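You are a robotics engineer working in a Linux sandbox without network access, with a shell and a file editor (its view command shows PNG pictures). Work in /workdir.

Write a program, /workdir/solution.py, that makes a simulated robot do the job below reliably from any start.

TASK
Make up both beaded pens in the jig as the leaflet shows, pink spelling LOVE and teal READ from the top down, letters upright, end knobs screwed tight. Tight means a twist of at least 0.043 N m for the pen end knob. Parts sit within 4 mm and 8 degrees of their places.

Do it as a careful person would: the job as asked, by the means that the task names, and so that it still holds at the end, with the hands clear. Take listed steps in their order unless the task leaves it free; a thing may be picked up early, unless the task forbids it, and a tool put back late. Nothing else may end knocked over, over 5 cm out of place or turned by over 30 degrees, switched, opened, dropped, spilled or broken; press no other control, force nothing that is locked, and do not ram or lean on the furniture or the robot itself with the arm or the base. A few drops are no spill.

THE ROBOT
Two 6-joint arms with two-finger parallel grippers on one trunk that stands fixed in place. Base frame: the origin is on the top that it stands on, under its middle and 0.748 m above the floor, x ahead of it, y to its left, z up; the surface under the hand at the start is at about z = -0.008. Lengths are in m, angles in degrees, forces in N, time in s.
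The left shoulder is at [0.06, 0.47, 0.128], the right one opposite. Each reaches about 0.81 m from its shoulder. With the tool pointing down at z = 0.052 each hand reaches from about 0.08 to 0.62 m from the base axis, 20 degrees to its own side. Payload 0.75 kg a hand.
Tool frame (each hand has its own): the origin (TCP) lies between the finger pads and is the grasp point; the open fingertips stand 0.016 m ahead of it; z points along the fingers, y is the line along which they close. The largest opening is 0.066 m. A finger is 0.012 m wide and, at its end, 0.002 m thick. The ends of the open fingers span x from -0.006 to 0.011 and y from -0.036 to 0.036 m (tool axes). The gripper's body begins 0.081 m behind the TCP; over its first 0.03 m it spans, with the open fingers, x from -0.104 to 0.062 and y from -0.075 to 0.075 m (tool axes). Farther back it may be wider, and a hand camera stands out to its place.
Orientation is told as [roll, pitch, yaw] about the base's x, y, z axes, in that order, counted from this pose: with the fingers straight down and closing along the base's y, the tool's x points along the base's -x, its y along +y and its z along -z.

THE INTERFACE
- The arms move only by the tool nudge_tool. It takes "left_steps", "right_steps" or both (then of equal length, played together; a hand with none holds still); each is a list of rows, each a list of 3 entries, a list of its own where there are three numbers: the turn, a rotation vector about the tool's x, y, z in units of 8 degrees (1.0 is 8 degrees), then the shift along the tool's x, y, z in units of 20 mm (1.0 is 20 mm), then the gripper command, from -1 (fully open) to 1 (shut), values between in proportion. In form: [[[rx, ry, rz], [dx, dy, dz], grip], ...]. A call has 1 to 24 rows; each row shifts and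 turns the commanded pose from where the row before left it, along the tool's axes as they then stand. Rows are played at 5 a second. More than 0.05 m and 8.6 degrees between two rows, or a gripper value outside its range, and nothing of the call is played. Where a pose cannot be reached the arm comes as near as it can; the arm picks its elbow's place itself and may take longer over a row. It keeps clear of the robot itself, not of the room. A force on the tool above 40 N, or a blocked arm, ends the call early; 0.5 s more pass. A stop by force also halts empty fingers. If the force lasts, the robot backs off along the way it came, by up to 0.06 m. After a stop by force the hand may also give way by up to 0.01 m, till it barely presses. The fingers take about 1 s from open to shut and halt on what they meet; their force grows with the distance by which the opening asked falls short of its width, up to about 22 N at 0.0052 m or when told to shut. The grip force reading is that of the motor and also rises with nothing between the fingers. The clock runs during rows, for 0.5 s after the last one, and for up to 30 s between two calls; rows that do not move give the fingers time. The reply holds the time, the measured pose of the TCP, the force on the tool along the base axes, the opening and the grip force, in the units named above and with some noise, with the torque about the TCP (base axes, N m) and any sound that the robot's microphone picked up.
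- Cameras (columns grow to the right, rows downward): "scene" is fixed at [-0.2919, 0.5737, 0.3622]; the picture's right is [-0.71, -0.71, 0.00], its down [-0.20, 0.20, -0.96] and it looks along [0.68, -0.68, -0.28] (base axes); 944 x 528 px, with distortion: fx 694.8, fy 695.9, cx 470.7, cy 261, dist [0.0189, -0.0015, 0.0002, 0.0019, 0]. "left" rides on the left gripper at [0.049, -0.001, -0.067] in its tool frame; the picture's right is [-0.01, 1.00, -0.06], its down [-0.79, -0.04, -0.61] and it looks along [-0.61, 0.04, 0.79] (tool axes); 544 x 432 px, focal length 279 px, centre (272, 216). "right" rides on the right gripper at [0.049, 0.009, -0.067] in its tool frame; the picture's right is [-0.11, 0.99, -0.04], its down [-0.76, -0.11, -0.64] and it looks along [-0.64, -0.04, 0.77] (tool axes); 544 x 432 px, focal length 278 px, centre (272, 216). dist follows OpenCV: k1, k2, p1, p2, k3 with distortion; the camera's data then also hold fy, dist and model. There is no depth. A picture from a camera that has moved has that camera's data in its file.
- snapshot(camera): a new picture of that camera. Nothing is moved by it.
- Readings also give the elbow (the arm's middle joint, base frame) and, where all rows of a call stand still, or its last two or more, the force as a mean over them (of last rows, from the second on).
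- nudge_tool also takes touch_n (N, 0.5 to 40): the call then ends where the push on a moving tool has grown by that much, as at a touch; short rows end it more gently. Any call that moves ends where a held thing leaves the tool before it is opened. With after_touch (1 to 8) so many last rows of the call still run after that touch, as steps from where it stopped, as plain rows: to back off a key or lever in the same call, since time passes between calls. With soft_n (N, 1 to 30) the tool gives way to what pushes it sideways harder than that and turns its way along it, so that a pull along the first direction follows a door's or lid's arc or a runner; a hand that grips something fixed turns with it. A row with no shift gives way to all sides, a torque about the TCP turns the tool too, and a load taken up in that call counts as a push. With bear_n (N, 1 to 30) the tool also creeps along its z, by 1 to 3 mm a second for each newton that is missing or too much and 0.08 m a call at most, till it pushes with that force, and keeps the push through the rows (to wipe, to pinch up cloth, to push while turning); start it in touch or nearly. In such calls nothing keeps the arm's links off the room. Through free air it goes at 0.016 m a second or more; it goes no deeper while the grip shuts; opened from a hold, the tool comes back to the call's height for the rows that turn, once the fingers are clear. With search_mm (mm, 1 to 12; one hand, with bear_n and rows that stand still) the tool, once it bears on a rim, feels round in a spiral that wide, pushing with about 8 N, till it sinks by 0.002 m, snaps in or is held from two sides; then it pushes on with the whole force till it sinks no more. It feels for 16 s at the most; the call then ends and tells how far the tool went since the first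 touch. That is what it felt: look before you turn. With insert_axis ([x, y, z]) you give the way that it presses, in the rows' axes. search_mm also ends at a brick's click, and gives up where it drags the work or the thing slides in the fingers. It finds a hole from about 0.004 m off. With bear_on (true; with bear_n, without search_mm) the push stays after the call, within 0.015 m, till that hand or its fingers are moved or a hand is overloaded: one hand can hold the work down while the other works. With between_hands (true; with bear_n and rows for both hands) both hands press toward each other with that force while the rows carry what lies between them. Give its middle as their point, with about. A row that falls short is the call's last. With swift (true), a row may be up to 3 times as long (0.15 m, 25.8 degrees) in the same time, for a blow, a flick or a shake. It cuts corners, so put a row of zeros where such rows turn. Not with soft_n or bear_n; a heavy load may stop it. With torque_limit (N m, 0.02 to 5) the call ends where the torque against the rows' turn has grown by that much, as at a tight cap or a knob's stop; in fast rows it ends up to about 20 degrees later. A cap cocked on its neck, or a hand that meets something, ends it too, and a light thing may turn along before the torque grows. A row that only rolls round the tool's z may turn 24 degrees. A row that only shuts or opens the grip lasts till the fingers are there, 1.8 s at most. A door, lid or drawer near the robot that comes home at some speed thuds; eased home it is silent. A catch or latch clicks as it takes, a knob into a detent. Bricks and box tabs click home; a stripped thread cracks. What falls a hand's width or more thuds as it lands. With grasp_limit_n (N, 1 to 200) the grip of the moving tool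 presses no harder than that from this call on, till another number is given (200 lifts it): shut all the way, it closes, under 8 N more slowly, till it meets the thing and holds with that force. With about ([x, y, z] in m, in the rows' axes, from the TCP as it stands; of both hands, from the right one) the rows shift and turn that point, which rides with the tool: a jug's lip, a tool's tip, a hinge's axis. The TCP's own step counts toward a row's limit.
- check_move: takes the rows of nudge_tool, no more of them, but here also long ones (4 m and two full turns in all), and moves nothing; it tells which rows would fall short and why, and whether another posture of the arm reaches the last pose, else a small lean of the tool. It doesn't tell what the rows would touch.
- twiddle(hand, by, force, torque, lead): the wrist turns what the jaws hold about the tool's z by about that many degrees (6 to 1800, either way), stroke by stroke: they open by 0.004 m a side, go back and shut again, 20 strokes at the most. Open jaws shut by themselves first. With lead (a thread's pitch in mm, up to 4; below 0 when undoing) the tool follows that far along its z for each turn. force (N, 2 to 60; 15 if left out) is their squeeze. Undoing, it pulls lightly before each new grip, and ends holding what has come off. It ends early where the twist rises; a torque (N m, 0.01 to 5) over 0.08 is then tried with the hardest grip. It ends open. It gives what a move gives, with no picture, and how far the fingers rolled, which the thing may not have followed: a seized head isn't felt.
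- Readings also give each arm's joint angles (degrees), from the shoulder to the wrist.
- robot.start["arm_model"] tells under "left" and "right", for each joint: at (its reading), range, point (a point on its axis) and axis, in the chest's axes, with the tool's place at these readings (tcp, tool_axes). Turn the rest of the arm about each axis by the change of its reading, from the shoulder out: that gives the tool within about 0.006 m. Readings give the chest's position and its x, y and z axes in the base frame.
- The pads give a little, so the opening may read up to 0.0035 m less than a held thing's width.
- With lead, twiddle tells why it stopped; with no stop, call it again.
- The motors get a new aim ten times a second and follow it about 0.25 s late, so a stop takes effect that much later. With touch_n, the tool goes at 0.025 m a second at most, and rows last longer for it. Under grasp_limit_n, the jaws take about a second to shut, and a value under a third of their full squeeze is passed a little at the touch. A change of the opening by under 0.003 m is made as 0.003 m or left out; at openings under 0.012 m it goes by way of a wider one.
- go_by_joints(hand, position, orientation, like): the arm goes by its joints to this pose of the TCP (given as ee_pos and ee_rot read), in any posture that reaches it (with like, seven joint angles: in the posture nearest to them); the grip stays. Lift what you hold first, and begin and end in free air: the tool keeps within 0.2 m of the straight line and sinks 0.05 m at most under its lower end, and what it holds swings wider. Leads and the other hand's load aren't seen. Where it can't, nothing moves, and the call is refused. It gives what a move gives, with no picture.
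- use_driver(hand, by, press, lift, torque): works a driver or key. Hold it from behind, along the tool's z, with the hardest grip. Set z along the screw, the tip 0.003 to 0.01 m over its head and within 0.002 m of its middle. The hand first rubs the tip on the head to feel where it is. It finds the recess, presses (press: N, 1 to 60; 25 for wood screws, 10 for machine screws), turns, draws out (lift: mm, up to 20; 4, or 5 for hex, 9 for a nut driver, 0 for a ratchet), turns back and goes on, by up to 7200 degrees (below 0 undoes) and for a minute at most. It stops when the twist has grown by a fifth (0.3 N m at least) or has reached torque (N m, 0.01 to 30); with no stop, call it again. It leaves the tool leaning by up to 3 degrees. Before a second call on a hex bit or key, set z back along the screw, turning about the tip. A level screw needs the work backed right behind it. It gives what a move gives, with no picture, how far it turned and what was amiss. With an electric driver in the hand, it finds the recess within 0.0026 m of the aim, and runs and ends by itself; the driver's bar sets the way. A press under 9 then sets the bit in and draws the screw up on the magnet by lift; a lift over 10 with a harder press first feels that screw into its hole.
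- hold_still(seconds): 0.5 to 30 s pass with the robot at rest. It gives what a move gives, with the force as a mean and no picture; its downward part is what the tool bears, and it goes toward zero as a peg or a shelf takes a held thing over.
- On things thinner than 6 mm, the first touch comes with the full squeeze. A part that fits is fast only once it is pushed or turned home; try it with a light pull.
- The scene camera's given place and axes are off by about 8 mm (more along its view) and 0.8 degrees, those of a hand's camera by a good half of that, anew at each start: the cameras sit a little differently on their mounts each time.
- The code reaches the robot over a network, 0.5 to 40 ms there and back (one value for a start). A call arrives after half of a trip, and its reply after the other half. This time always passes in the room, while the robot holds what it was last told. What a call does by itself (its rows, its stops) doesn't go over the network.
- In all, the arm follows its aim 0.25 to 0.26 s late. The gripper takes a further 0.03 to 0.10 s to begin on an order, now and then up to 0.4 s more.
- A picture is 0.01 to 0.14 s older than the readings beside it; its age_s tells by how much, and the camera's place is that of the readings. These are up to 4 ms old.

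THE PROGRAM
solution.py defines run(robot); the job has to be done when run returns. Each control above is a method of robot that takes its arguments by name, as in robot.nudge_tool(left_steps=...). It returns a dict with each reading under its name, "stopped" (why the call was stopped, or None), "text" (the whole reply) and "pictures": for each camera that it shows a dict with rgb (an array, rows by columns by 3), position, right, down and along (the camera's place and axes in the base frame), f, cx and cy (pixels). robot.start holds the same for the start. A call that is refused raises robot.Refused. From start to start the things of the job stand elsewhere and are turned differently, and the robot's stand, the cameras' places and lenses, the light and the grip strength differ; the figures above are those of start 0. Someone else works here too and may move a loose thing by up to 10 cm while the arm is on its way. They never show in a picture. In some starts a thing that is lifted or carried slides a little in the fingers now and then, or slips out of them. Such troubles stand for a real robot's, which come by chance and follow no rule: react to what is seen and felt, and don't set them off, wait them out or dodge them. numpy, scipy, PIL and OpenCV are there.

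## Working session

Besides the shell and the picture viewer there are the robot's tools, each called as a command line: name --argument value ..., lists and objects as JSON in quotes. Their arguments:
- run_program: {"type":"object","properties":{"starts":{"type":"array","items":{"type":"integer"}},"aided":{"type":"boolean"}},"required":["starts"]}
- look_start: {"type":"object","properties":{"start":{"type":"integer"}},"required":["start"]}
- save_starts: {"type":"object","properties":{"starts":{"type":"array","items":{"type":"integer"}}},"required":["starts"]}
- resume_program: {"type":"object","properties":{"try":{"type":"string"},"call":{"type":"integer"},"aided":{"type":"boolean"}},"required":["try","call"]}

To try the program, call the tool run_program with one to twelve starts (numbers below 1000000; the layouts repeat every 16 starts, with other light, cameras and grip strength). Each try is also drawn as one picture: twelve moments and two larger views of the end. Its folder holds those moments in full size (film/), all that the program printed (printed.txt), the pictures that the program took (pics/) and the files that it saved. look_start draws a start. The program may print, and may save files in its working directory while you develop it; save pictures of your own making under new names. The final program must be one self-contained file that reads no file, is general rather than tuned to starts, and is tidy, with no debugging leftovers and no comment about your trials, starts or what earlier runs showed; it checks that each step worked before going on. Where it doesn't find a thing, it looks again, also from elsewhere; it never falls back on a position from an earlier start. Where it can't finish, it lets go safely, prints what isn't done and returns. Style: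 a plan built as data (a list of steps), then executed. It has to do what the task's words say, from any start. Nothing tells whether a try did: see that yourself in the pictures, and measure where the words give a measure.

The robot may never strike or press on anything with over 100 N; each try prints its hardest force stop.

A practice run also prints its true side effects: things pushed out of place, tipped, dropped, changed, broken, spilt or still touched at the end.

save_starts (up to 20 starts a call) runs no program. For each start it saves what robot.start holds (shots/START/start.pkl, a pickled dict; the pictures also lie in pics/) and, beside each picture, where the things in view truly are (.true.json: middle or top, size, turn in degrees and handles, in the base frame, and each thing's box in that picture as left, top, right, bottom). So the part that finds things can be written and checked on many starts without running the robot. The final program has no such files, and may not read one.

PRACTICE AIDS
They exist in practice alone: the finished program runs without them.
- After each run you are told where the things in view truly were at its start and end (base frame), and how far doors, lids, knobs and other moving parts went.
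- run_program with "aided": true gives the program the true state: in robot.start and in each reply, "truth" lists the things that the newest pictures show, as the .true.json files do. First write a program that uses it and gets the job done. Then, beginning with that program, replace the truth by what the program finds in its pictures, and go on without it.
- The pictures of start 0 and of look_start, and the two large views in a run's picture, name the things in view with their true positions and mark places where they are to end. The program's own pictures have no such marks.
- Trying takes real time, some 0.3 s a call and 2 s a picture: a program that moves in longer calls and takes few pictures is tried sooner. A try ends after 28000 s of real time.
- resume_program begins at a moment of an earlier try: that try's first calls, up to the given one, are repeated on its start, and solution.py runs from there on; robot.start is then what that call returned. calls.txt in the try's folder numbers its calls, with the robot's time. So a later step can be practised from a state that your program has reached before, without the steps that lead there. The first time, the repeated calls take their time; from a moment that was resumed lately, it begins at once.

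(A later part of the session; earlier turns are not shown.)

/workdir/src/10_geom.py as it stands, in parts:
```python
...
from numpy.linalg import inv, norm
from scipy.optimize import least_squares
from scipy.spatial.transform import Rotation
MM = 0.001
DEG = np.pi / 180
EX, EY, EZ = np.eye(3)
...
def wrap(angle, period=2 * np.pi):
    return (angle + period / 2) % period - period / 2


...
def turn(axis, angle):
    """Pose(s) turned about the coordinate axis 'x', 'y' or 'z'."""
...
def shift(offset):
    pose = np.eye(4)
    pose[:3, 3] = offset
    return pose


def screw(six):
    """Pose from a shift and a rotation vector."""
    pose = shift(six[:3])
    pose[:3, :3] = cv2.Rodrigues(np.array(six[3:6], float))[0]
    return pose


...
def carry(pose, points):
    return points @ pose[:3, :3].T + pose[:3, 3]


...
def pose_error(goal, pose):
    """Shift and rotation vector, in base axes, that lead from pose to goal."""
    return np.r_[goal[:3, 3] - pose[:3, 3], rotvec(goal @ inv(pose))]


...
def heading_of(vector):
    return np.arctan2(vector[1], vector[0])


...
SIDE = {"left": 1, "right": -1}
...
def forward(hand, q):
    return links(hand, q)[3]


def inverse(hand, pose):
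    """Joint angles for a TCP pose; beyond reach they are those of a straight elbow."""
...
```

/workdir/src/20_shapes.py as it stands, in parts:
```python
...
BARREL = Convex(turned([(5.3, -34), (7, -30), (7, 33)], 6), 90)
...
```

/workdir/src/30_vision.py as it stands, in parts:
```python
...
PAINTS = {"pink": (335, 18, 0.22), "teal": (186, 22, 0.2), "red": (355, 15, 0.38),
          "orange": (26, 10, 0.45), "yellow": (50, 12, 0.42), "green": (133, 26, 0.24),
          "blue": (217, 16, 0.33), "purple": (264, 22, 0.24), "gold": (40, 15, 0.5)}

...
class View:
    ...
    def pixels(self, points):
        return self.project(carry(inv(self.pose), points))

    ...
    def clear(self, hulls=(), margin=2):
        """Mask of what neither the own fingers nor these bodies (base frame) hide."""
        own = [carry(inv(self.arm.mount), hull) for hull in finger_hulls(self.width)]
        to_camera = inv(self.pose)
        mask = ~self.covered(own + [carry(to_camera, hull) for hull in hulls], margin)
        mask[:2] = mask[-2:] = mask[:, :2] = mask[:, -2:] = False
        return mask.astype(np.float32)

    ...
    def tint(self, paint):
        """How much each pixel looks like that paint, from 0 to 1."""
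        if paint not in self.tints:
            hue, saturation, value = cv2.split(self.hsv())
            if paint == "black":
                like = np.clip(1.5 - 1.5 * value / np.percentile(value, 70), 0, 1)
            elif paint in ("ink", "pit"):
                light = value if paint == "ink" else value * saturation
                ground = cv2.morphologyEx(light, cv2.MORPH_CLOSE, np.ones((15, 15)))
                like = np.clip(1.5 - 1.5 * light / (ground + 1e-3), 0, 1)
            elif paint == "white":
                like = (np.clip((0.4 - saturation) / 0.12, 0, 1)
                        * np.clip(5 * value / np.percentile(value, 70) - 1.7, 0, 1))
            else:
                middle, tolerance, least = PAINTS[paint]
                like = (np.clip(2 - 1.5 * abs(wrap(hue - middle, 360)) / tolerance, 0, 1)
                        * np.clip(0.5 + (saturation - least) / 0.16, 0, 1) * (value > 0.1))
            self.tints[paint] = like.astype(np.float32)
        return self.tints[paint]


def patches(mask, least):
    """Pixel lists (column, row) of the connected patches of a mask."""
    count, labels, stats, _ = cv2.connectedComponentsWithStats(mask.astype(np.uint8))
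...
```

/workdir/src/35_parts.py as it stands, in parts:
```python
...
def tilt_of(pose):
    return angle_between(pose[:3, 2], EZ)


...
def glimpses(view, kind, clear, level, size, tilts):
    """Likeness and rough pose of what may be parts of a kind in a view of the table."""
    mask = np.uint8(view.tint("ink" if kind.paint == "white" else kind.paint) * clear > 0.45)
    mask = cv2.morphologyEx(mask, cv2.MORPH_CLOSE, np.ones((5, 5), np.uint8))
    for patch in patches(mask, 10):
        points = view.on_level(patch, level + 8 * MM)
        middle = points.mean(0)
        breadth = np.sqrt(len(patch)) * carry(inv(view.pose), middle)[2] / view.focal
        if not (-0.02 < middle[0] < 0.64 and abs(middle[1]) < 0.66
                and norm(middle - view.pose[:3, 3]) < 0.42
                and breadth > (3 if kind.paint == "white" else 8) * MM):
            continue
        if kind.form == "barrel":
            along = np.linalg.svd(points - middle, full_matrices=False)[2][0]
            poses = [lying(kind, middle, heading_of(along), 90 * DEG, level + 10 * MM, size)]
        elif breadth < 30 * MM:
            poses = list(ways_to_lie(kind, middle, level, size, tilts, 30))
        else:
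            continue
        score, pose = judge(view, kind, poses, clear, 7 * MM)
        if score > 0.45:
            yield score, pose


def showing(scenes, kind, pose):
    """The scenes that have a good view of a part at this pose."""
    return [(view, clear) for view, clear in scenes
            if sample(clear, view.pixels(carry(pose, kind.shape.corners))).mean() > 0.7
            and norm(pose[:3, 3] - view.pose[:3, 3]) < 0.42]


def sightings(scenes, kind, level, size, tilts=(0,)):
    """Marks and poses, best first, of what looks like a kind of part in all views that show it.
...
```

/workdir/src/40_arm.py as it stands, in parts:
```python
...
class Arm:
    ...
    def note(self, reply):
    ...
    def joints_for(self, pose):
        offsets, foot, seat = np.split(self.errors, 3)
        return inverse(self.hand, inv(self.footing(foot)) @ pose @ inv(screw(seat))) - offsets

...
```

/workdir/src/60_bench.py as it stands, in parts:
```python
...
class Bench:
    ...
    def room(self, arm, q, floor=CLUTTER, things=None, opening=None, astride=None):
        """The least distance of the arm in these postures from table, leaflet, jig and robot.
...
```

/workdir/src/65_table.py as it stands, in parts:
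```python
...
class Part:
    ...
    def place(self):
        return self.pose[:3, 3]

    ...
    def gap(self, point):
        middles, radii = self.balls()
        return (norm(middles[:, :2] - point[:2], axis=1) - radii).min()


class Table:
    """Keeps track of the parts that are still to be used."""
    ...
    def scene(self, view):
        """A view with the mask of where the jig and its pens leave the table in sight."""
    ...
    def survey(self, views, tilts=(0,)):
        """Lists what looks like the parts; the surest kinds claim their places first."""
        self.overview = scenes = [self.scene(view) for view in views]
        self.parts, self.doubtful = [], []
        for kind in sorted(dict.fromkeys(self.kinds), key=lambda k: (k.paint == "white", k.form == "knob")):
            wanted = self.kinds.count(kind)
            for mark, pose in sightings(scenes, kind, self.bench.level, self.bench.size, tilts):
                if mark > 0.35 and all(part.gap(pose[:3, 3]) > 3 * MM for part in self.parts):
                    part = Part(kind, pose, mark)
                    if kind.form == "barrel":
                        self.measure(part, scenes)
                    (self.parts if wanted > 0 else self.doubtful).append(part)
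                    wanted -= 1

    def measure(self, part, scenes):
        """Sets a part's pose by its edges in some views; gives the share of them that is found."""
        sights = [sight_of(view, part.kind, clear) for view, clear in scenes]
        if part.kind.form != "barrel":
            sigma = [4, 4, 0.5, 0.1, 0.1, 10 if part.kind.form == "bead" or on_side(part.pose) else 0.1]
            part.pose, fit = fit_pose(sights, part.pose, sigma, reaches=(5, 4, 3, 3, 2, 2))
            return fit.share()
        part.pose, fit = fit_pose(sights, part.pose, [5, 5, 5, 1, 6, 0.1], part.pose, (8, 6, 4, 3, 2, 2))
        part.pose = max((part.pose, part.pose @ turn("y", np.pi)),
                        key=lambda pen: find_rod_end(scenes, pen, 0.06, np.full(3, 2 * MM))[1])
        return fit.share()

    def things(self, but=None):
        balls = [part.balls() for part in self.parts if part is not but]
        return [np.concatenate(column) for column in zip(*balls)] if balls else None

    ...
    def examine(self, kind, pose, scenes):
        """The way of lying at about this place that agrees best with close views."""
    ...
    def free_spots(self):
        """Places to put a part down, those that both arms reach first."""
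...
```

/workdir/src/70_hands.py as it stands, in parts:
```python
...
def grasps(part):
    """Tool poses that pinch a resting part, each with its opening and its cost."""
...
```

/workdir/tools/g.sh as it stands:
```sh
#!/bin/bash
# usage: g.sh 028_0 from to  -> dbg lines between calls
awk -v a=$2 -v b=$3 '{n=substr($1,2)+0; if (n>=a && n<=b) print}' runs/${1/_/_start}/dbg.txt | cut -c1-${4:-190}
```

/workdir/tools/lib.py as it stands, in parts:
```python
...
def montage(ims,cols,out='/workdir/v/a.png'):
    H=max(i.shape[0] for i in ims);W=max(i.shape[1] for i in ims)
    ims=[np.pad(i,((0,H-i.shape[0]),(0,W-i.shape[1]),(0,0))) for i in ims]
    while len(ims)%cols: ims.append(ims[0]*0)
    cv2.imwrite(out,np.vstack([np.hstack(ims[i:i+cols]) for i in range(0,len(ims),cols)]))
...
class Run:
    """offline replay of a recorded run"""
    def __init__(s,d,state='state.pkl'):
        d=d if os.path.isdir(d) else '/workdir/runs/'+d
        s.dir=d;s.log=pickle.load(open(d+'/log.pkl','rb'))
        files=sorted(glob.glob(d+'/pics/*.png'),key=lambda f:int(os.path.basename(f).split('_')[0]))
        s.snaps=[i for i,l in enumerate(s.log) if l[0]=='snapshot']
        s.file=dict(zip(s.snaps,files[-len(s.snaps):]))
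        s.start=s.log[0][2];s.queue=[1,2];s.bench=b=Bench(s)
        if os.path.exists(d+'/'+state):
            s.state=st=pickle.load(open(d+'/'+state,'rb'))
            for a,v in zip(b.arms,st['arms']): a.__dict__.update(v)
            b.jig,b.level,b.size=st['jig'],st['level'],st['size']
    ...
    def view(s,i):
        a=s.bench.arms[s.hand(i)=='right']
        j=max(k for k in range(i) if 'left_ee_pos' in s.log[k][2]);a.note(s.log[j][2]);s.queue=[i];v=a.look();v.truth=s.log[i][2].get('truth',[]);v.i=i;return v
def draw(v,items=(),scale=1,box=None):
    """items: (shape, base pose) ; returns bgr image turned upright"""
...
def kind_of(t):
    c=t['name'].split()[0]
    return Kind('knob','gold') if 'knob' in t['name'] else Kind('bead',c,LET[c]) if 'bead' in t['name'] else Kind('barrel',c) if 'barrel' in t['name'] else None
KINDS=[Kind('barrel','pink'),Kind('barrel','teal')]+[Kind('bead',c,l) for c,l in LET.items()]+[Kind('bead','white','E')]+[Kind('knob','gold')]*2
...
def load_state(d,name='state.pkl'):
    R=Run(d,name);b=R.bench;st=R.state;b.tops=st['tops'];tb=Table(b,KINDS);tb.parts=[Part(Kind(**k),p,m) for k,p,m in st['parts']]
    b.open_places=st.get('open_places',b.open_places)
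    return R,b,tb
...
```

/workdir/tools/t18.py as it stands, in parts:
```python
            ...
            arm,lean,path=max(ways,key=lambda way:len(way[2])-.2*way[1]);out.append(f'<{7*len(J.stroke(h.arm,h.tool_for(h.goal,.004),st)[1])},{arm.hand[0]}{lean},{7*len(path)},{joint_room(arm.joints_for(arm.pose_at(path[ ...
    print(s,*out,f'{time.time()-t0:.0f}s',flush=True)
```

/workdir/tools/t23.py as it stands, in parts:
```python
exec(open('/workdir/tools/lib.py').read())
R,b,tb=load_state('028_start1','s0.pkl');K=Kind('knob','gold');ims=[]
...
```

View /workdir/v/a.png

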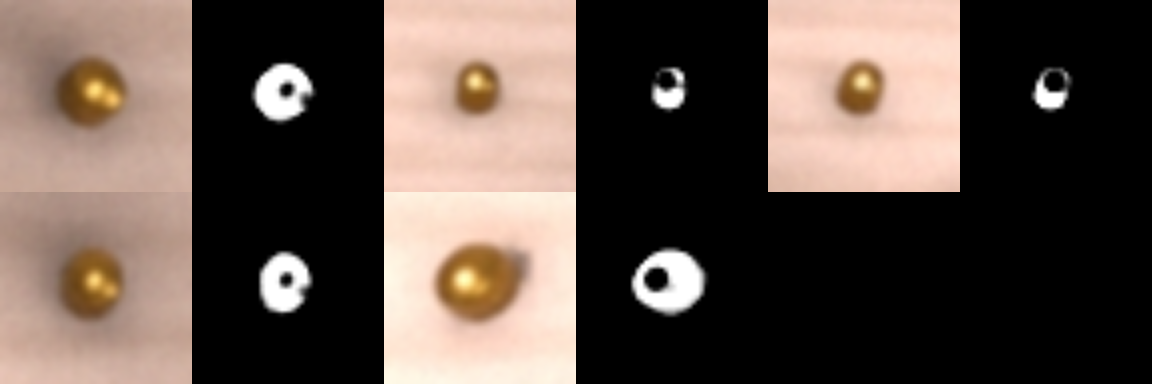

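```bash
cd /workdir && cat > tools/ed.py <<'EOF'
def sub(p,a,b):
    import glob
    p=glob.glob(f'/workdir/src/{p}*.py')[0];s=open(p).read();assert s.count(a)==1,(p,a,s.count(a));open(p,'w').write(s.replace(a,b))
def span(p,a,b,new):
    """replace from the start of a up to the start of b (b None: to the end)"""
    import glob
    p=glob.glob(f'/workdir/src/{p}*.py')[0];s=open(p).read();assert s.count(a)==1,(p,a,s.count(a));i=s.index(a);j=len(s) if b is None else s.index(b,i);open(p,'w').write(s[:i]+new+s[j:])
EOF
cat > tools/ev.py <<'EOF'
exec(open('/workdir/tools/lib.py').read())
DBG=lambda *a:0
for d in sys.argv[1:]:
    d=d.replace('_','_start');R=Run(d,'state.pkl' if d<'02' else 's0.pkl');b=R.bench;tb=Table(b,KINDS);t0=time.time()
    vs=[R.view(i) for i in R.snaps[6:] if i<=R.state['call']]
    T={(t['name'],round(t['centre'][0],2),round(t['centre'][1],2)):t for v in vs for t in v.truth if kind_of(t)}
    tb.survey(vs[:12] if 'ALL' not in os.environ else vs);out=[];used=[]
    for t in T.values():
        k=kind_of(t);c=[p for p in tb.parts+tb.doubtful if p.kind==k and norm(p.place-t['centre'])<(.04 if k.form=='barrel' else .012)];used+=c
        out.append(k.paint[:2]+(f'{100*c[0].mark:.0f}'+'!'*(c[0] in tb.doubtful) if c else '--'))
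    F={}
    for p in tb.parts+tb.doubtful:
        if p not in used: F[p.kind.paint[:2]]=max(F.get(p.kind.paint[:2],0),round(100*p.mark))
    print(d,*sorted(out),'| false',*[f'{k}{v}' for k,v in F.items() if v>44],f'{time.time()-t0:.0f}s',flush=True)
EOF
python - <<'EOF'
exec(open('/workdir/tools/ed.py').read())
span('30','''                middle, tolerance, least = PAINTS[paint]''','''            self.tints[paint] =''','''                middle, tolerance, least = PAINTS[paint]
                if paint == "gold":
                    ground = (saturation * np.cos((hue - middle) * DEG))[self.clear() > 0]
                    least += 0.5 * max(np.median(ground), 0)
                like = (np.clip(2 - 1.5 * abs(wrap(hue - middle, 360)) / tolerance, 0, 1)
                        * np.clip(0.5 + (saturation - least) / 0.16, 0, 1) * (value > 0.1))
                if paint == "gold":
                    like = np.maximum(like, binary_erosion(binary_fill_holes(like > 0.4)))
''')
sub('30','"gold": (40, 15, 0.5)','"gold": (42, 17, 0.38)')
sub('10','from scipy.optimize','from scipy.ndimage import binary_erosion, binary_fill_holes\nfrom scipy.optimize')
EOF
(python tools/ev.py 011_0 011_1 011_3 011_4 028_1 > /tmp/a.txt 2>&1 & python tools/ev.py 011_6 011_10 011_11 011_13 028_11 > /tmp/b.txt 2>&1; wait; cat /tmp/a.txt /tmp/b.txt)
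```

```text
011_start0 bl-- bl75 go82 go84 gr78 or65 pi82 pu67 re84 te92 wh79 wh83 wh83 ye72 | false re51 ye48 go67 wh64 6s
011_start1 bl72 bl72 go75 go75 gr71 or59 pi91 pu69 re74 te92 wh75 wh77 ye66 | false re56 go66 wh70 6s
011_start3 bl62 go-- go-- go82 go82 gr-- gr77 or72 pi76 pu63 re-- re74 re74 te85 wh77 wh87 ye71 | false re50 or46 go80 wh67 7s
011_start4 bl69 go82 go82 gr77 or59 pi78 pu64 re73 te82 wh79 wh81 ye76 | false go61 wh66 6s
028_start1 bl73 go74 go74 gr71 or61 pi91 pu68 re76 te90 wh72 wh78 ye67 | false re55 or46 go62 wh67 6s
011_start6 bl69 go88 go90 gr74 or76 pi77 pu72 re77 te83 wh85 wh86 ye74 | false re53 go80 wh63 6s
011_start10 bl56 go76 go81 go81 gr59 or60 pi81 pu63 re73 te81 wh-- wh73 wh80 ye57 | false re50 ye49 go60 wh72 7s
011_start11 bl65 go85 go86 gr74 gr74 or80 pi74 pu64 re73 te78 wh83 wh85 ye74 | false re54 ye59 go67 wh62 6s
011_start13 bl78 go76 go76 go79 gr72 or75 pi80 pu69 re85 te72 wh76 wh85 wh85 ye76 ye76 | false re51 go50 wh68 6s
028_start11 bl67 go84 go85 gr81 or80 pi75 pu64 re71 te78 wh84 wh88 ye76 | false re58 ye48 go69 wh66 5s
```

```bash
cd /workdir && python - <<'EOF'
exec(open('/workdir/tools/ed.py').read())
span('65','''            wanted = self.kinds.count(kind)''','''    def measure''','''            found = []
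            for mark, pose in sightings(scenes, kind, self.bench.level, self.bench.size, tilts):
                if mark > 0.35 and all(part.gap(pose[:3, 3]) > 3 * MM for part in self.parts):
                    found.append(Part(kind, pose, mark))
                    share = self.measure(found[-1], showing(scenes, kind, pose) or scenes)
                    astray = max(norm(pose[:3, 3] - self.bench.jig[:3, 3]) - 0.35, 0)
                    found[-1].mark = 0.6 * mark + 0.4 * share - astray
            found.sort(key=lambda part: -part.mark)
            self.parts += found[:self.kinds.count(kind)]
            self.doubtful += found[self.kinds.count(kind):]

''')
sub('35','-0.02 < middle[0] < 0.64','-0.02 < middle[0] < 0.57')
s=open('/workdir/tools/ev.py').read()
s=s.replace("for v in vs for t in v.truth if kind_of(t)}","for v in vs[:12] for t in v.truth if kind_of(t)}").replace("round(t['centre'][0],2),round(t['centre'][1],2)","round(t['yaw']/5)")
s=s.replace("F[p.kind.paint[:2]]=max(F.get(p.kind.paint[:2],0),round(100*p.mark))","F[p.kind.paint[:2]]=max(F.get(p.kind.paint[:2],(0,)),(round(100*p.mark),'%.2f,%.2f'%tuple(p.place[:2])))").replace("f'{k}{v}' for k,v in F.items() if v>44","f'{k}{v[0]}@{v[1]}' for k,v in F.items() if v[0]>50")
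open('/workdir/tools/ev.py','w').write(s)
EOF
(python tools/ev.py 028_0 028_3 011_4 028_1 > /tmp/a.txt 2>&1 & python tools/ev.py 011_6 011_10 011_13 028_11 > /tmp/b.txt 2>&1; wait; cat /tmp/a.txt /tmp/b.txt); export ALL=1;(python tools/ev.py 028_0 028_3 011_4 028_1 > /tmp/a.txt 2>&1 & python tools/ev.py 011_6 011_10 011_13 028_11 > /tmp/b.txt 2>&1; wait; cat /tmp/a.txt /tmp/b.txt)
```

```text
028_start0 bl77 go86 go88 gr79 or74 pi84 pu74 re84 te88 wh79 wh81 ye76 | false go61@0.54,-0.01 wh52@0.53,0.02 5s
028_start3 bl73 go84 go86 gr80 or78 pi77 pu73 re79 te84 wh82 wh84 ye80 | false go66@0.55,0.04 6s
011_start4 bl73 go85 go87 gr76 or70 pi78 pu71 re77 te81 wh79 wh79 ye79 | false go52@0.27,0.10 5s
028_start1 bl78 go79 go81 gr77 or72 pi88 pu76 re78 te85 wh77 wh80 ye73 | false wh51@0.53,-0.30 5s
011_start6 bl75 go91 go93 gr77 or81 pi70 pu76 re77 te86 wh83 wh84 ye77 | false go68@0.54,-0.10 wh55@0.55,-0.25 5s
011_start10 bl68 go82 go86 gr69 or69 pi83 pu72 re76 te79 wh74 wh78 ye67 | false 5s
011_start13 bl80 go82 go84 gr80 or79 pi83 pu77 re86 te75 wh79 wh82 ye81 | false wh56@0.54,-0.27 5s
028_start11 bl69 go84 go87 gr81 or81 pi74 pu69 re69 te80 wh81 wh85 ye77 | false go57@0.54,0.01 wh51@0.53,-0.04 4s
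028_start0 bl79 go82 go86 gr76 or74 pi70 pu76 re80 te80 wh78 wh79 ye74 | false 18s
028_start3 bl73 go84 go86 gr77 or72 pi68 pu71 re79 te79 wh79 wh80 ye79 | false 16s
011_start4 bl75 go82 go87 gr74 or73 pi75 pu69 re78 te77 wh78 wh78 ye76 | false 23s
028_start1 bl74 go79 go82 gr75 or73 pi88 pu78 re75 te85 wh75 wh76 ye62 | false 13s
011_start6 bl71 go79 go89 gr75 or77 pi73 pu72 re78 te74 wh77 wh78 ye78 | false 30s
011_start10 bl61 go74 go82 gr70 or64 pi76 pu74 re74 te68 wh73 wh73 ye66 | false te62@0.19,0.01 30s
011_start13 bl64 go69 go75 gr68 or65 pi76 pu68 re74 te75 wh73 wh73 ye67 | false 30s
028_start11 bl69 go80 go88 gr75 or79 pi70 pu72 re70 te74 wh80 wh83 ye78 | false go54@0.36,0.20 15s
```

```bash
cd /workdir && cat > tools/t24.py <<'EOF'
exec(open('/workdir/tools/lib.py').read())
for d in ('028_start11','028_start0','028_start1','028_start3'):
    R,b,tb=load_state(d,'s0.pkl');tb.overview=[tb.scene(R.view(i)) for i in R.snaps[6:18]]
    sp=list(tb.free_spots());print(d,len(sp),[s[:2].round(2).tolist() for s in sp[:6]])
    if d.endswith('11'):
        p=[p for p in tb.parts if p.kind.paint=='orange'][0];p.pose=tb.examine(p.kind,p.pose,[tb.scene(R.view(i)) for i in (144,146)]).pose
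        rows=[]
        for arm,(tool,op,rank) in itertools.product(b.arms,grasps(p)):
            way=[tool@shift(-k*EZ) for k in (0,.012,.025,.05)]+[shift(.012*EZ)@tool];q=np.array([arm.joints_for(p) for p in way])
            jr=min(map(joint_room,q))/DEG;r1=b.room(arm,q,-2*MM,tb.things(but=p),op)/MM
            rows.append((min(jr-1,r1.min()-2),arm.hand,round(heading_of(-tool[:,0])/DEG),rank,jr,r1))
        for r in sorted(rows,key=lambda r:-r[0])[:4]: DBG(*r)
        DBG(carry(inv(b.jig),p.place)/MM)
EOF
python tools/t24.py; tools/g.sh 028_0 925 1376 | grep -vE "examine|TROUBLE" | cut -c1-150
```

```text
028_start11 68 [[0.2, -0.0], [0.2, 0.04], [0.16, -0.0], [0.24, -0.0], [0.2, -0.04], [0.16, 0.04]]
  examine orange O bead 0 [0.385 -0.004 0.001] 0.848 0.824
  examine orange O bead 90 [0.385 -0.004 0.001] 0.665 0.742
  examine orange O bead 180 [0.385 -0.004 0.001] 0.847 0.815
-1.509 right 161 5.6 11.658 [0.491 7.995 14.423 25.799 7.172]
-1.774 right -19 5.6 15.937 [0.226 5.408 10.467 19.436 6.282]
-2.406 left -19 5.6 16.589 [-0.406 4.772 9.924 18.967 5.639]
-3.32 right 161 3.6 12.314 [-1.32 5.958 12.332 23.981 5.137]
[43.538 -19.342 7.322]
028_start0 49 [[0.2, -0.0], [0.2, -0.04], [0.16, -0.0], [0.16, -0.04], [0.2, 0.04], [0.16, 0.04]]
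028_start1 35 [[0.16, -0.08], [0.2, -0.04], [0.16, -0.12], [0.16, -0.04], [0.2, -0.16], [0.16, -0.16]]
028_start3 63 [[0.2, -0.0], [0.2, 0.04], [0.16, -0.0], [0.24, -0.0], [0.2, -0.04], [0.16, 0.04]]
#933   watch SLID 14.7 0.778 0.895 [1.722 0.009 14.18] [0.521 0.094 -0.854] 1.842
#956   lower 9.6/0.0/0 9.1/0.2/0 6.8/0.3/-1 5.3/0.3/0 2.5/0.8/0 2.4/1.0/4 2.3/1.3/6
#963   check 0.865 [1.456 -0.486 3.788]
#963   strokes right 8 25
#1008   turned 84 0.016 14.4 [4.6 5. 3.6] [-1.339 -0.231 -0.164]
#1013   turned 168 0.017 14.4 [-3.4 -5.1 -0.1] [-1.416 0.859 0.286]
#1025   turned 252 0.012 14.7 [2.5 3.1 2.3] [-0.429 0.175 -0.968]
#1030   turned 336 0. 14.6 [-3.8 -5.3 -0.1] [-1.888 0.258 0.293]
#1056   turned 420 0.011 13.3 [3.2 3.2 6.3] [0.014 -0.473 8.182]
#1061   turned 504 0.004 13.3 [-2.7 -4.1 10.7] [1.512 1.206 7.453]
#1075   turned 588 0.009 14. [1.9 3.8 -0.6] [-2.117 -0.573 3.875]
#1080   turned 672 0.023 14. [-2.3 -5.3 -3.3] [-1.481 0.24 5.352]
#1094   turned 756 -0.005 15. [1.9 3. -0.1] [-1.733 -0.652 -0.514]
#1099   turned 840 0.012 15. [-3.5 -6.6 -2.7] [0.972 -0.86 1.67]
#1115   turned 924 0.029 14.8 [2.5 3.9 -0.3] [-1.97 -1.029 -0.801]
#1120   turned 1008 0.018 14.7 [-3. -5.5 -3.] [-0.288 -0.767 4.692]
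#1134   turned 1092 0.012 14.7 [1.6 1.2 1.5] [-1.142 0.047 -0.523]
#1139   turned 1176 0.024 14.6 [-2.6 -5.9 -0.2] [-0.4 -0.419 0.087]
#1159   turned 1260 0.001 15. [0.1 -0.4 0.5] [-0.88 -1.174 -0.723]
#1164   turned 1344 0.002 15. [-3.5 -6.5 0.8] [-0.308 0.606 0.41]
#1184   turned 1428 0.008 14.3 [3.5 6.7 0.9] [-2.807 -1.75 -3.583]
#1214   turned 1512 0.031 14.3 [-2.9 -6.5 -3.7] [0.469 0.136 4.543]
#1234   turned 1596 -0.001 15. [4. 7.4 0.4] [-3.008 -0.978 0.555]
#1239   turned 1680 0.017 15. [-3.6 -5.4 -3.2] [0.839 0.552 6.388]
#1251   turned 1764 0.016 14.6 [4.1 6. 2.3] [-1.961 -1.896 -1.717]
#1256   turned 1848 0.027 14.6 [-2.8 -5.8 -2.2] [0.942 -0.011 1.991]
#1293   turned 1932 0.087 15. [2.1 4.4 1.3] [-0.685 -1.101 -1.183]
#1296 STEP 21 screw the gold knob (teal pen)
#1303 confirm gold knob [0.408 0.033 0.001] 0.001 0.871 (0.356 0.077)
#1303 take gold knob left 0.025 [44.334 36.588 81.246 25.296 47.55 -58.916] [62.237 39.64 45.033 -1.153 71.506 4.754] 6.6
#1306   close in 0.854 0.871 [0.408 0.033 0.001]
#1317   close in 0.903 0.825 [0.408 0.033 0.]
#1333   watch SLID 14.2 0.788 0.956 [3.017 0. 13.688] [-1.06 -0.023 0.384] 1.571
#1339   rod [-0.5 0.3 0.3] 0.564
#1368   lower 8.8/0.0/0 9.4/0.4/0 7.6/1.1/2 6.3/1.4/-0 4.7/1.1/1 4.0/1.3/-1 5.2/1.9/2 1.9/0.2/5 1.9/0.1/4 1.9/0.2/2 2.0/1.2/4 1.8/0.1/6
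#1369   watch SLID 14.2 0.836 0.944 [1.958 -0.023 14.072] [0.364 0.092 -0.366] 0.697
#1369   MISSED 4.227
#1372   watch SLID 14.6 0.803 0.807 [2.322 0.07 13.706] [0.454 0.192 0.795] 0.372
#1376   rod [6.1 2.4 0.7] 0.25
#1376 Traceback (most recent call last):
```

```bash
cd /workdir && cat > tools/j.py <<'EOF'
import pickle,sys
L=pickle.load(open('/workdir/runs/'+sys.argv[1].replace('_','_start')+'/log.pkl','rb'))
for i in range(int(sys.argv[2]),int(sys.argv[3])+1):
    n,kw,r=L[i]
    if n=='nudge_tool':
        h='left' if 'left_steps' in kw else 'right';j=r[h+'_joint angles']
        ex=[l for l in r['text'].splitlines() if not l.startswith(('left_','right_','chest','clock'))]
        print(i,h[0],len(kw[h+'_steps']),r[h+'_ee_pos'],j[:2]+j[3:],r[h+'_ft_force'],r[h+'_gripper_width'],*[e[:150] for e in ex])
EOF
python tools/j.py 028_0 1026 1057; python tools/j.py 028_0 288 314; python - <<'EOF'
import pickle,glob,re,collections
C=collections.Counter()
for f in glob.glob('/workdir/runs/028_*/log.pkl'):
    for n,kw,r in pickle.load(open(f,'rb')):
        if n=='nudge_tool':
            for l in r['text'].splitlines():
                if not l.startswith(('left_','right_','chest','clock')): C[re.sub(r'[-\d.]+','#',l)[:200]]+=1
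for k,v in C.most_common(): print(v,k)
EOF
```

```text
1026 r 14 [0.3466, 0.0012, 0.173] [60.5, 46.4, 28.2, -5.2, 104.2, 83.8] [-3.8, -5.3, -0.1] 0.0146 right joints allow a turn about the tool's z of: [90.0, -260.0]
1031 r 2 [0.3466, 0.001, 0.1733] [60.6, 46.8, 27.3, -5.3, 104.9, 84.1] [-2.5, -5.7, -2.2] 0.0256 right joints allow a turn about the tool's z of: [90.0, -260.0]
1032 r 24 [0.35, -0.0006, 0.1755] [54.5, 43.9, 32.8, 10.6, 100.9, -79.2] [-3.8, -5.5, -2.3] 0.0256 right joints allow a turn about the tool's z of: [250.0, -90.0]
1033 r 3 [0.3503, 0.0005, 0.1763] [54.5, 46.1, 28.6, 10.9, 103.7, -86.1] [-1.9, -2.7, -0.4] 0.0256 right joints allow a turn about the tool's z of: [260.0, -80.0]
1035 r 3 [0.3455, 0.0032, 0.1738] [55.0, 46.4, 28.6, 11.1, 103.8, -85.5] [-3.6, -7.0, -3.3] 0.0256 right joints allow a turn about the tool's z of: [260.0, -90.0]
1037 r 3 [0.3488, 0.0009, 0.1753] [54.6, 47.0, 27.1, 11.1, 104.8, -85.7] [-3.6, -4.7, -1.1] 0.0256 right joints allow a turn about the tool's z of: [260.0, -80.0]
1039 r 3 [0.3489, 0.0005, 0.175] [54.5, 47.0, 27.1, 11.2, 104.9, -86.1] [-3.4, -5.1, -2.0] 0.0256 right joints allow a turn about the tool's z of: [260.0, -80.0]
1041 r 3 [0.3489, 0.0023, 0.1752] [54.6, 47.1, 27.0, 11.3, 104.5, -86.0] [-0.8, -0.2, 1.4] 0.0256 right joints allow a turn about the tool's z of: [260.0, -90.0]
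1043 r 3 [0.3457, 0.0034, 0.1751] [55.0, 47.3, 26.5, 11.2, 105.1, -85.6] [0.5, 0.7, 1.4] 0.0256 right joints allow a turn about the tool's z of: [260.0, -90.0]
1045 r 3 [0.3488, 0.0003, 0.1697] [54.6, 47.4, 27.4, 11.0, 104.9, -86.0] [1.2, 2.0, 0.5] 0.0256 right joints allow a turn about the tool's z of: [260.0, -90.0]
1047 r 3 [0.3476, 0.0011, 0.1709] [54.6, 47.3, 27.3, 11.4, 105.0, -85.5] [-1.0, -1.8, -0.9] 0.0256 right joints allow a turn about the tool's z of: [260.0, -90.0]
1049 r 3 [0.3486, 0.0027, 0.1762] [54.6, 47.3, 26.3, 11.4, 105.0, -85.7] [3.9, 4.5, 1.6] 0.0256 right joints allow a turn about the tool's z of: [260.0, -90.0]
1051 r 2 [0.3475, 0.0019, 0.1834] [54.6, 46.7, 26.2, 11.6, 105.2, -85.8] [-4.4, -4.5, 0.4] 0.0133 right joints allow a turn about the tool's z of: [260.0, -90.0]
1052 r 14 [0.3478, 0.0009, 0.1822] [57.6, 35.0, 47.4, 2.6, 88.0, -1.2] [3.2, 3.2, 6.3] 0.0133 right joints allow a turn about the tool's z of: [170.0, -170.0]
1057 r 14 [0.3499, 0.0018, 0.1802] [60.2, 46.0, 27.5, -5.2, 104.0, 83.7] [-2.7, -4.1, 10.7] 0.0133 right joints allow a turn about the tool's z of: [90.0, -250.0]
288 l 12 [0.3484, -0.0699, 0.128] [73.7, 31.6, 82.2, -69.5, 42.1, 92.6] [-0.4, 2.2, 0.0] 0.0121 left joints allow a turn about the tool's z of: [260.0, -80.0]
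290 l 4 [0.3515, -0.0691, 0.1199] [73.4, 32.5, 82.5, -70.5, 41.7, 93.9] [-0.5, 0.2, 1.4] 0.0121 left joints allow a turn about the tool's z of: [270.0, -80.0]
292 l 3 [0.35, -0.071, 0.1168] [73.4, 32.7, 82.6, -70.6, 41.0, 93.8] [0.2, -0.6, 1.8] 0.0121 left joints allow a turn about the tool's z of: [270.0, -80.0]
294 l 3 [0.3487, -0.071, 0.1163] [73.6, 32.7, 83.1, -72.0, 41.0, 95.3] [0.6, -0.9, 0.4] 0.0121 left joints allow a turn about the tool's z of: [270.0, -80.0]
296 l 4 [0.3509, -0.0726, 0.1232] [73.7, 32.7, 81.7, -71.2, 42.2, 94.0] [-1.5, 3.0, 0.8] 0.0121 left joints allow a turn about the tool's z of: [270.0, -80.0]
298 l 4 [0.3498, -0.0683, 0.1166] [73.7, 32.8, 82.8, -71.6, 42.2, 95.5] [-0.4, 0.3, 1.5] 0.0121 left joints allow a turn about the tool's z of: [270.0, -80.0]
300 l 4 [0.3503, -0.0718, 0.1221] [73.8, 32.7, 81.9, -71.2, 42.3, 94.1] [-1.2, 3.7, 0.8] 0.0121 left joints allow a turn about the tool's z of: [270.0, -80.0]
302 l 3 [0.3497, -0.0714, 0.1207] [73.8, 32.7, 81.9, -70.5, 42.3, 94.1] [-0.5, 0.6, -0.3] 0.0121 left joints allow a turn about the tool's z of: [270.0, -80.0]
304 l 3 [0.3499, -0.0715, 0.1211] [73.8, 32.8, 81.9, -70.7, 42.3, 94.2] [-0.8, 1.2, 0.7] 0.0121 left joints allow a turn about the tool's z of: [270.0, -80.0]
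306 l 3 [0.3503, -0.07, 0.1192] [73.8, 32.9, 81.9, -70.4, 42.7, 94.1] [0.0, 1.7, 0.3] 0.0121 left joints allow a turn about the tool's z of: [270.0, -80.0]
309 l 6 [0.3508, -0.0677, 0.0975] [73.4, 34.2, 84.1, -73.9, 40.7, 98.3] [-0.7, -0.3, 1.4] 0.0121 left joints allow a turn about the tool's z of: [270.0, -70.0]
311 l 3 [0.3514, -0.0685, 0.0978] [73.4, 34.2, 84.5, -75.7, 40.3, 99.9] [-2.0, 0.9, 2.2] 0.0121 left joints allow a turn about the tool's z of: [270.0, -70.0]
313 l 4 [0.3503, -0.0708, 0.0994] [73.5, 34.2, 84.0, -75.1, 40.3, 98.9] [-0.7, 3.4, -0.4] 0.0121 left joints allow a turn about the tool's z of: [270.0, -70.0]
1098 right joints allow a turn about the tool's z of: [#, #]
607 left joints allow a turn about the tool's z of: [#, #]
9 stops so far: #, the hardest at # N
4 stopped in row # (right hand): the force on the tool passed its limit at # N (the readings are from after the stop); the commanded pose is now the measured one
1 right hand out of reach, approached as far as the arm can: row # (row #: the arm would meet the robot's body; short by # m and # degrees)
```

```bash
cd /workdir && cat > tools/t25.py <<'EOF'
exec(open('/workdir/tools/lib.py').read())
def told(r,h):
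    a,b,c=DEG*np.array(r[h+'_ee_rot']);return shift(r[h+'_ee_pos'])@turn('z',c)@turn('y',b)@turn('x',a)@turn('y',np.pi)
def series(d,h):
    L=pickle.load(open(f'/workdir/runs/{d}/log.pkl','rb'));C=told(L[0][2],h);out=[]
    for i,(n,kw,r) in enumerate(L):
        if n=='nudge_tool' and h+'_steps' in kw:
            path=[inverse(h,C)]
            for rot,tr,g in kw[h+'_steps']:
                C=C@screw(np.r_[.02*np.array(tr),8*DEG*np.array(rot)]);path.append(inverse(h,C))
            T=told(r,h);q=inverse(h,T)
            if r['stopped'] or 'out of reach' in r['text']: break
            J=np.array([pose_error(forward(h,q+s),T) for s in 1e-5*np.eye(6)])/1e-5
            out.append((i,np.array(path),q,J@np.r_[r[h+'_ft_force'],r[h+'_wrist_torque']]))
    return out
if __name__=='__main__':
  import matplotlib;matplotlib.use('Agg');import matplotlib.pyplot as plt
  for d in ('028_start0','028_start1','028_start3','028_start11'):
    for h in SIDE:
        S=series(d,h);e=np.array([p[-1]-q for _,p,q,_ in S])/DEG;Q=np.array([s[2] for s in S])/DEG;dq=np.r_[np.zeros((1,6)),np.diff(Q,axis=0)]
        mono=np.array([[abs(np.sum(np.diff(p[:,j])))>.95*np.sum(abs(np.diff(p[:,j]))) for j in range(6)] for _,p,_,_ in S])&(Q[:,2:3]>50)
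        print(d,h[0],len(S),*['%.2f±%.2f/%.2f±%.2f'%(np.median(e[(dq[:,j]<-.3)&mono[:,j],j]),np.std(e[(dq[:,j]<-.3)&mono[:,j],j]),np.median(e[(dq[:,j]>.3)&mono[:,j],j]),np.std(e[(dq[:,j]>.3)&mono[:,j],j])) for j in range(6)])
EOF
sed -i 's/^  import matplotlib.*$//' tools/t25.py; python tools/t25.py
```

```text
028_start0 l 327 0.02±0.89/0.05±0.18 -0.53±0.47/0.77±0.22 -0.62±0.28/-0.17±0.31 -0.05±0.44/0.06±0.53 -0.13±0.27/0.18±0.24 -0.04±0.65/-0.01±0.49
028_start0 r 436 -0.24±0.45/-0.14±0.21 -1.24±0.67/0.04±0.25 -0.17±0.42/0.75±0.40 0.12±0.55/0.37±0.39 -0.33±0.30/0.05±0.35 -0.13±0.41/0.04±0.36
028_start1 l 47 -0.41±0.25/-0.18±0.19 -0.53±0.75/0.18±0.29 -0.54±0.30/-0.04±0.38 -0.21±0.57/0.09±0.77 -0.16±0.25/0.22±0.32 -0.29±0.45/-0.11±0.38
028_start1 r 230 -0.19±0.52/0.07±0.38 -0.66±0.43/0.19±0.24 -0.17±0.35/0.40±0.28 0.18±0.39/0.25±0.50 -0.42±0.25/-0.10±0.38 -0.22±0.68/-0.04±0.37
028_start3 l 195 0.27±0.92/0.12±0.47 -0.16±0.50/0.81±0.28 -0.79±0.33/-0.09±0.30 -0.21±0.63/-0.14±0.57 -0.05±0.21/0.34±0.23 0.18±0.80/0.15±0.83
028_start3 r 165 -0.08±0.67/-0.14±0.34 -0.06±0.52/0.41±0.30 -0.63±0.46/0.05±0.36 -0.29±0.62/0.51±0.44 -0.08±0.25/0.09±0.29 -0.27±0.60/-0.38±0.61
028_start11 l 38 0.13±0.57/0.14±0.17 -0.66±0.45/0.40±0.09 -0.49±0.15/0.36±0.28 -0.26±0.57/-0.01±0.38 -0.20±0.24/0.16±0.24 0.08±0.35/0.38±0.56
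028_start11 r 50 -0.08±0.69/-0.02±0.22 -0.38±0.46/0.43±0.19 -0.61±0.33/0.23±0.36 -0.11±0.45/0.25±0.59 -0.24±0.24/0.25±0.29 -0.22±0.67/0.05±0.38
```

```bash
cd /workdir && cat > tools/t26.py <<'EOF'
__name__='x';exec(open('/workdir/tools/t25.py').read())
np.set_printoptions(precision=2)
for d,h in (('028_start0','left'),('028_start0','right'),('028_start1','right')):
    S=series(d,h);S=[s for s in S if s[2][2]>50*DEG]
    e=np.array([p[-1]-q for _,p,q,_ in S]);tau=np.array([s[3] for s in S]);n=np.array([len(s[1])-1 for s in S]);sm=n<=4
    k=np.array([np.polyfit(tau[sm,j],e[sm,j],1)[0] for j in range(6)]);print(d,h,'deg per Nm',k/DEG,'corr',np.array([np.corrcoef(tau[sm,j],e[sm,j])[0,1] for j in range(6)]),'tau range',np.percentile(tau,[5,95],axis=0).T.round(2).tolist())
    res=np.array([pose_error(forward(h,q+k*t),forward(h,p[-1])) for _,p,q,t in S])/np.repeat([MM,DEG],3)
    dr=np.diff(res,axis=0);both=sm[1:]&sm[:-1]
    print(' sd small',res[sm].std(0),'long',res[n>10].std(0),'diff sd',dr[both].std(0)/2**.5,'zero-row diff',dr[(n[1:]==2)&sm[:-1]].std(0)/2**.5)
    ej=(e-k*tau)/DEG;print(' joint diff sd',np.diff(ej,axis=0)[both].std(0)/2**.5)
EOF
python tools/t26.py
```

```text
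028_start0 left deg per Nm [-0.05 -0.16 -0.26 -0.44  0.06  0.15] corr [-0.05 -0.15 -0.49 -0.14  0.1   0.01] tau range [[-0.57, 0.46], [-0.85, 0.86], [-1.23, 1.06], [-0.21, 0.19], [-0.96, 0.75], [-0.04, 0.04]]
 sd small [1.31 1.27 5.56 0.59 0.4  0.18] long [1.38 1.39 5.13 0.66 0.4  0.18] diff sd [0.67 0.66 1.75 0.22 0.16 0.14] zero-row diff [0.55 0.67 2.   0.27 0.13 0.07]
 joint diff sd [0.07 0.17 0.21 0.19 0.22 0.24]
028_start0 right deg per Nm [ 0.03 -0.47 -0.34  0.46  0.16 -0.77] corr [ 0.05 -0.23 -0.62  0.14  0.29 -0.05] tau range [[-0.51, 0.53], [-0.77, 0.81], [-1.5, 1.17], [-0.16, 0.2], [-1.14, 0.74], [-0.04, 0.03]]
 sd small [1.29 1.37 7.   0.76 0.48 0.21] long [1.5  1.74 4.92 0.62 0.43 0.21] diff sd [0.65 0.61 2.1  0.2  0.17 0.14] zero-row diff [0.78 0.78 3.   0.29 0.24 0.07]
 joint diff sd [0.07 0.16 0.26 0.13 0.23 0.16]
028_start1 right deg per Nm [-0.1  -0.39 -0.33 -0.3   0.15 -0.76] corr [-0.08 -0.29 -0.5  -0.06  0.15 -0.05] tau range [[-0.3, 0.3], [-0.59, 0.41], [-0.94, 0.87], [-0.18, 0.15], [-0.49, 0.47], [-0.04, 0.04]]
 sd small [1.18 1.31 2.21 0.33 0.38 0.2 ] long [1.49 1.62 2.6  0.34 0.41 0.24] diff sd [0.64 0.58 1.2  0.17 0.22 0.14] zero-row diff [0.82 0.62 1.41 0.14 0.2  0.08]
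 joint diff sd [0.09 0.18 0.16 0.16 0.19 0.2 ]
```

```bash
cd /workdir && cat > tools/t27.py <<'EOF'
exec(open('/workdir/tools/lib.py').read())
ims=[]
for d,paint,pre,grip,post in (('028_start3','teal',(196,199),206,(209,215)),('028_start0','pink',(215,220),229,(232,236))):
    R,b,tb=load_state(d,'s10.pkl');p=[p for p in tb.parts if p.kind.paint==paint][0]
    sc=[tb.scene(R.view(i)) for i in pre];tb.measure(p,sc);tb.measure(p,sc);a=sc[0][0].arm
    print([(i,R.log[i][0][:4],R.log[i][2].get('left_gripper_width')) for i in range(grip-2,grip+4)])
    v=R.view(max(i for i in R.snaps if i<grip));ims.append(draw(v,[(BARREL,p.pose)],3,(v.pixels(p.place),110))[:,200:460]);DBG(carry(inv(a.pose),p.place)/MM)
    a.note(R.log[grip][2]);ih=inv(a.pose)@p.pose;DBG(ih[:3,3]/MM,ih[:3,2],ih[:3,0]);ih[1,3]=0
    for i in post:
        v=R.view(max(k for k in R.snaps if k<=i));P=a.pose@ih;ims.append(draw(v,[(BARREL,P)],3,(v.pixels(P[:3,3]),110))[:,200:460]);DBG([(t['centre'],t['tilt']) for t in v.truth if paint in t['name']],carry(P,.0265*EZ),tilt_of(P)/DEG)
montage(ims,6)
EOF
python tools/t27.py; grep -h check runs/028_start[01]/dbg.txt | awk '{printf "%s ",$3}'
```

```text
[(204, 'nudg', 0.026), (205, 'snap', None), (206, 'nudg', 0.0127), (207, 'nudg', 0.0124), (208, 'nudg', 0.0124), (209, 'snap', None)]
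[9.211 -0.131 19.517]
[7.95 -0.901 19.334] [-0.864 -0.005 -0.499] [-0.006 0.998 0.001]
(((0.286 0.202 0.059) 91)) [0.291 0.199 0.059] 92.228
(((0.35 -0.034 0.137) 2)) [0.356 -0.037 0.139] 0.738
[(227, 'nudg', 0.0247), (228, 'snap', None), (229, 'nudg', 0.0121), (230, 'nudg', 0.0121), (231, 'nudg', 0.0121), (232, 'snap', None)]
[9.386 0.183 17.445]
[8.977 -0.549 19.976] [-0.841 -0.001 -0.476] [-0.003 0.967 0.004]
(((0.208 0.194 0.061) 90)) [0.209 0.193 0.062] 90.758
(((0.35 0.003 0.138) 1)) [0.35 0.002 0.138] 0.359
0.467 0.519 0.579 0.833 0.728 0.744 0.782 0.736 0.835 0.749 0.755 0.865 0.582 0.566 0.819 0.654 0.773 0.799 0.737 0.787 0.737 0.779 
```

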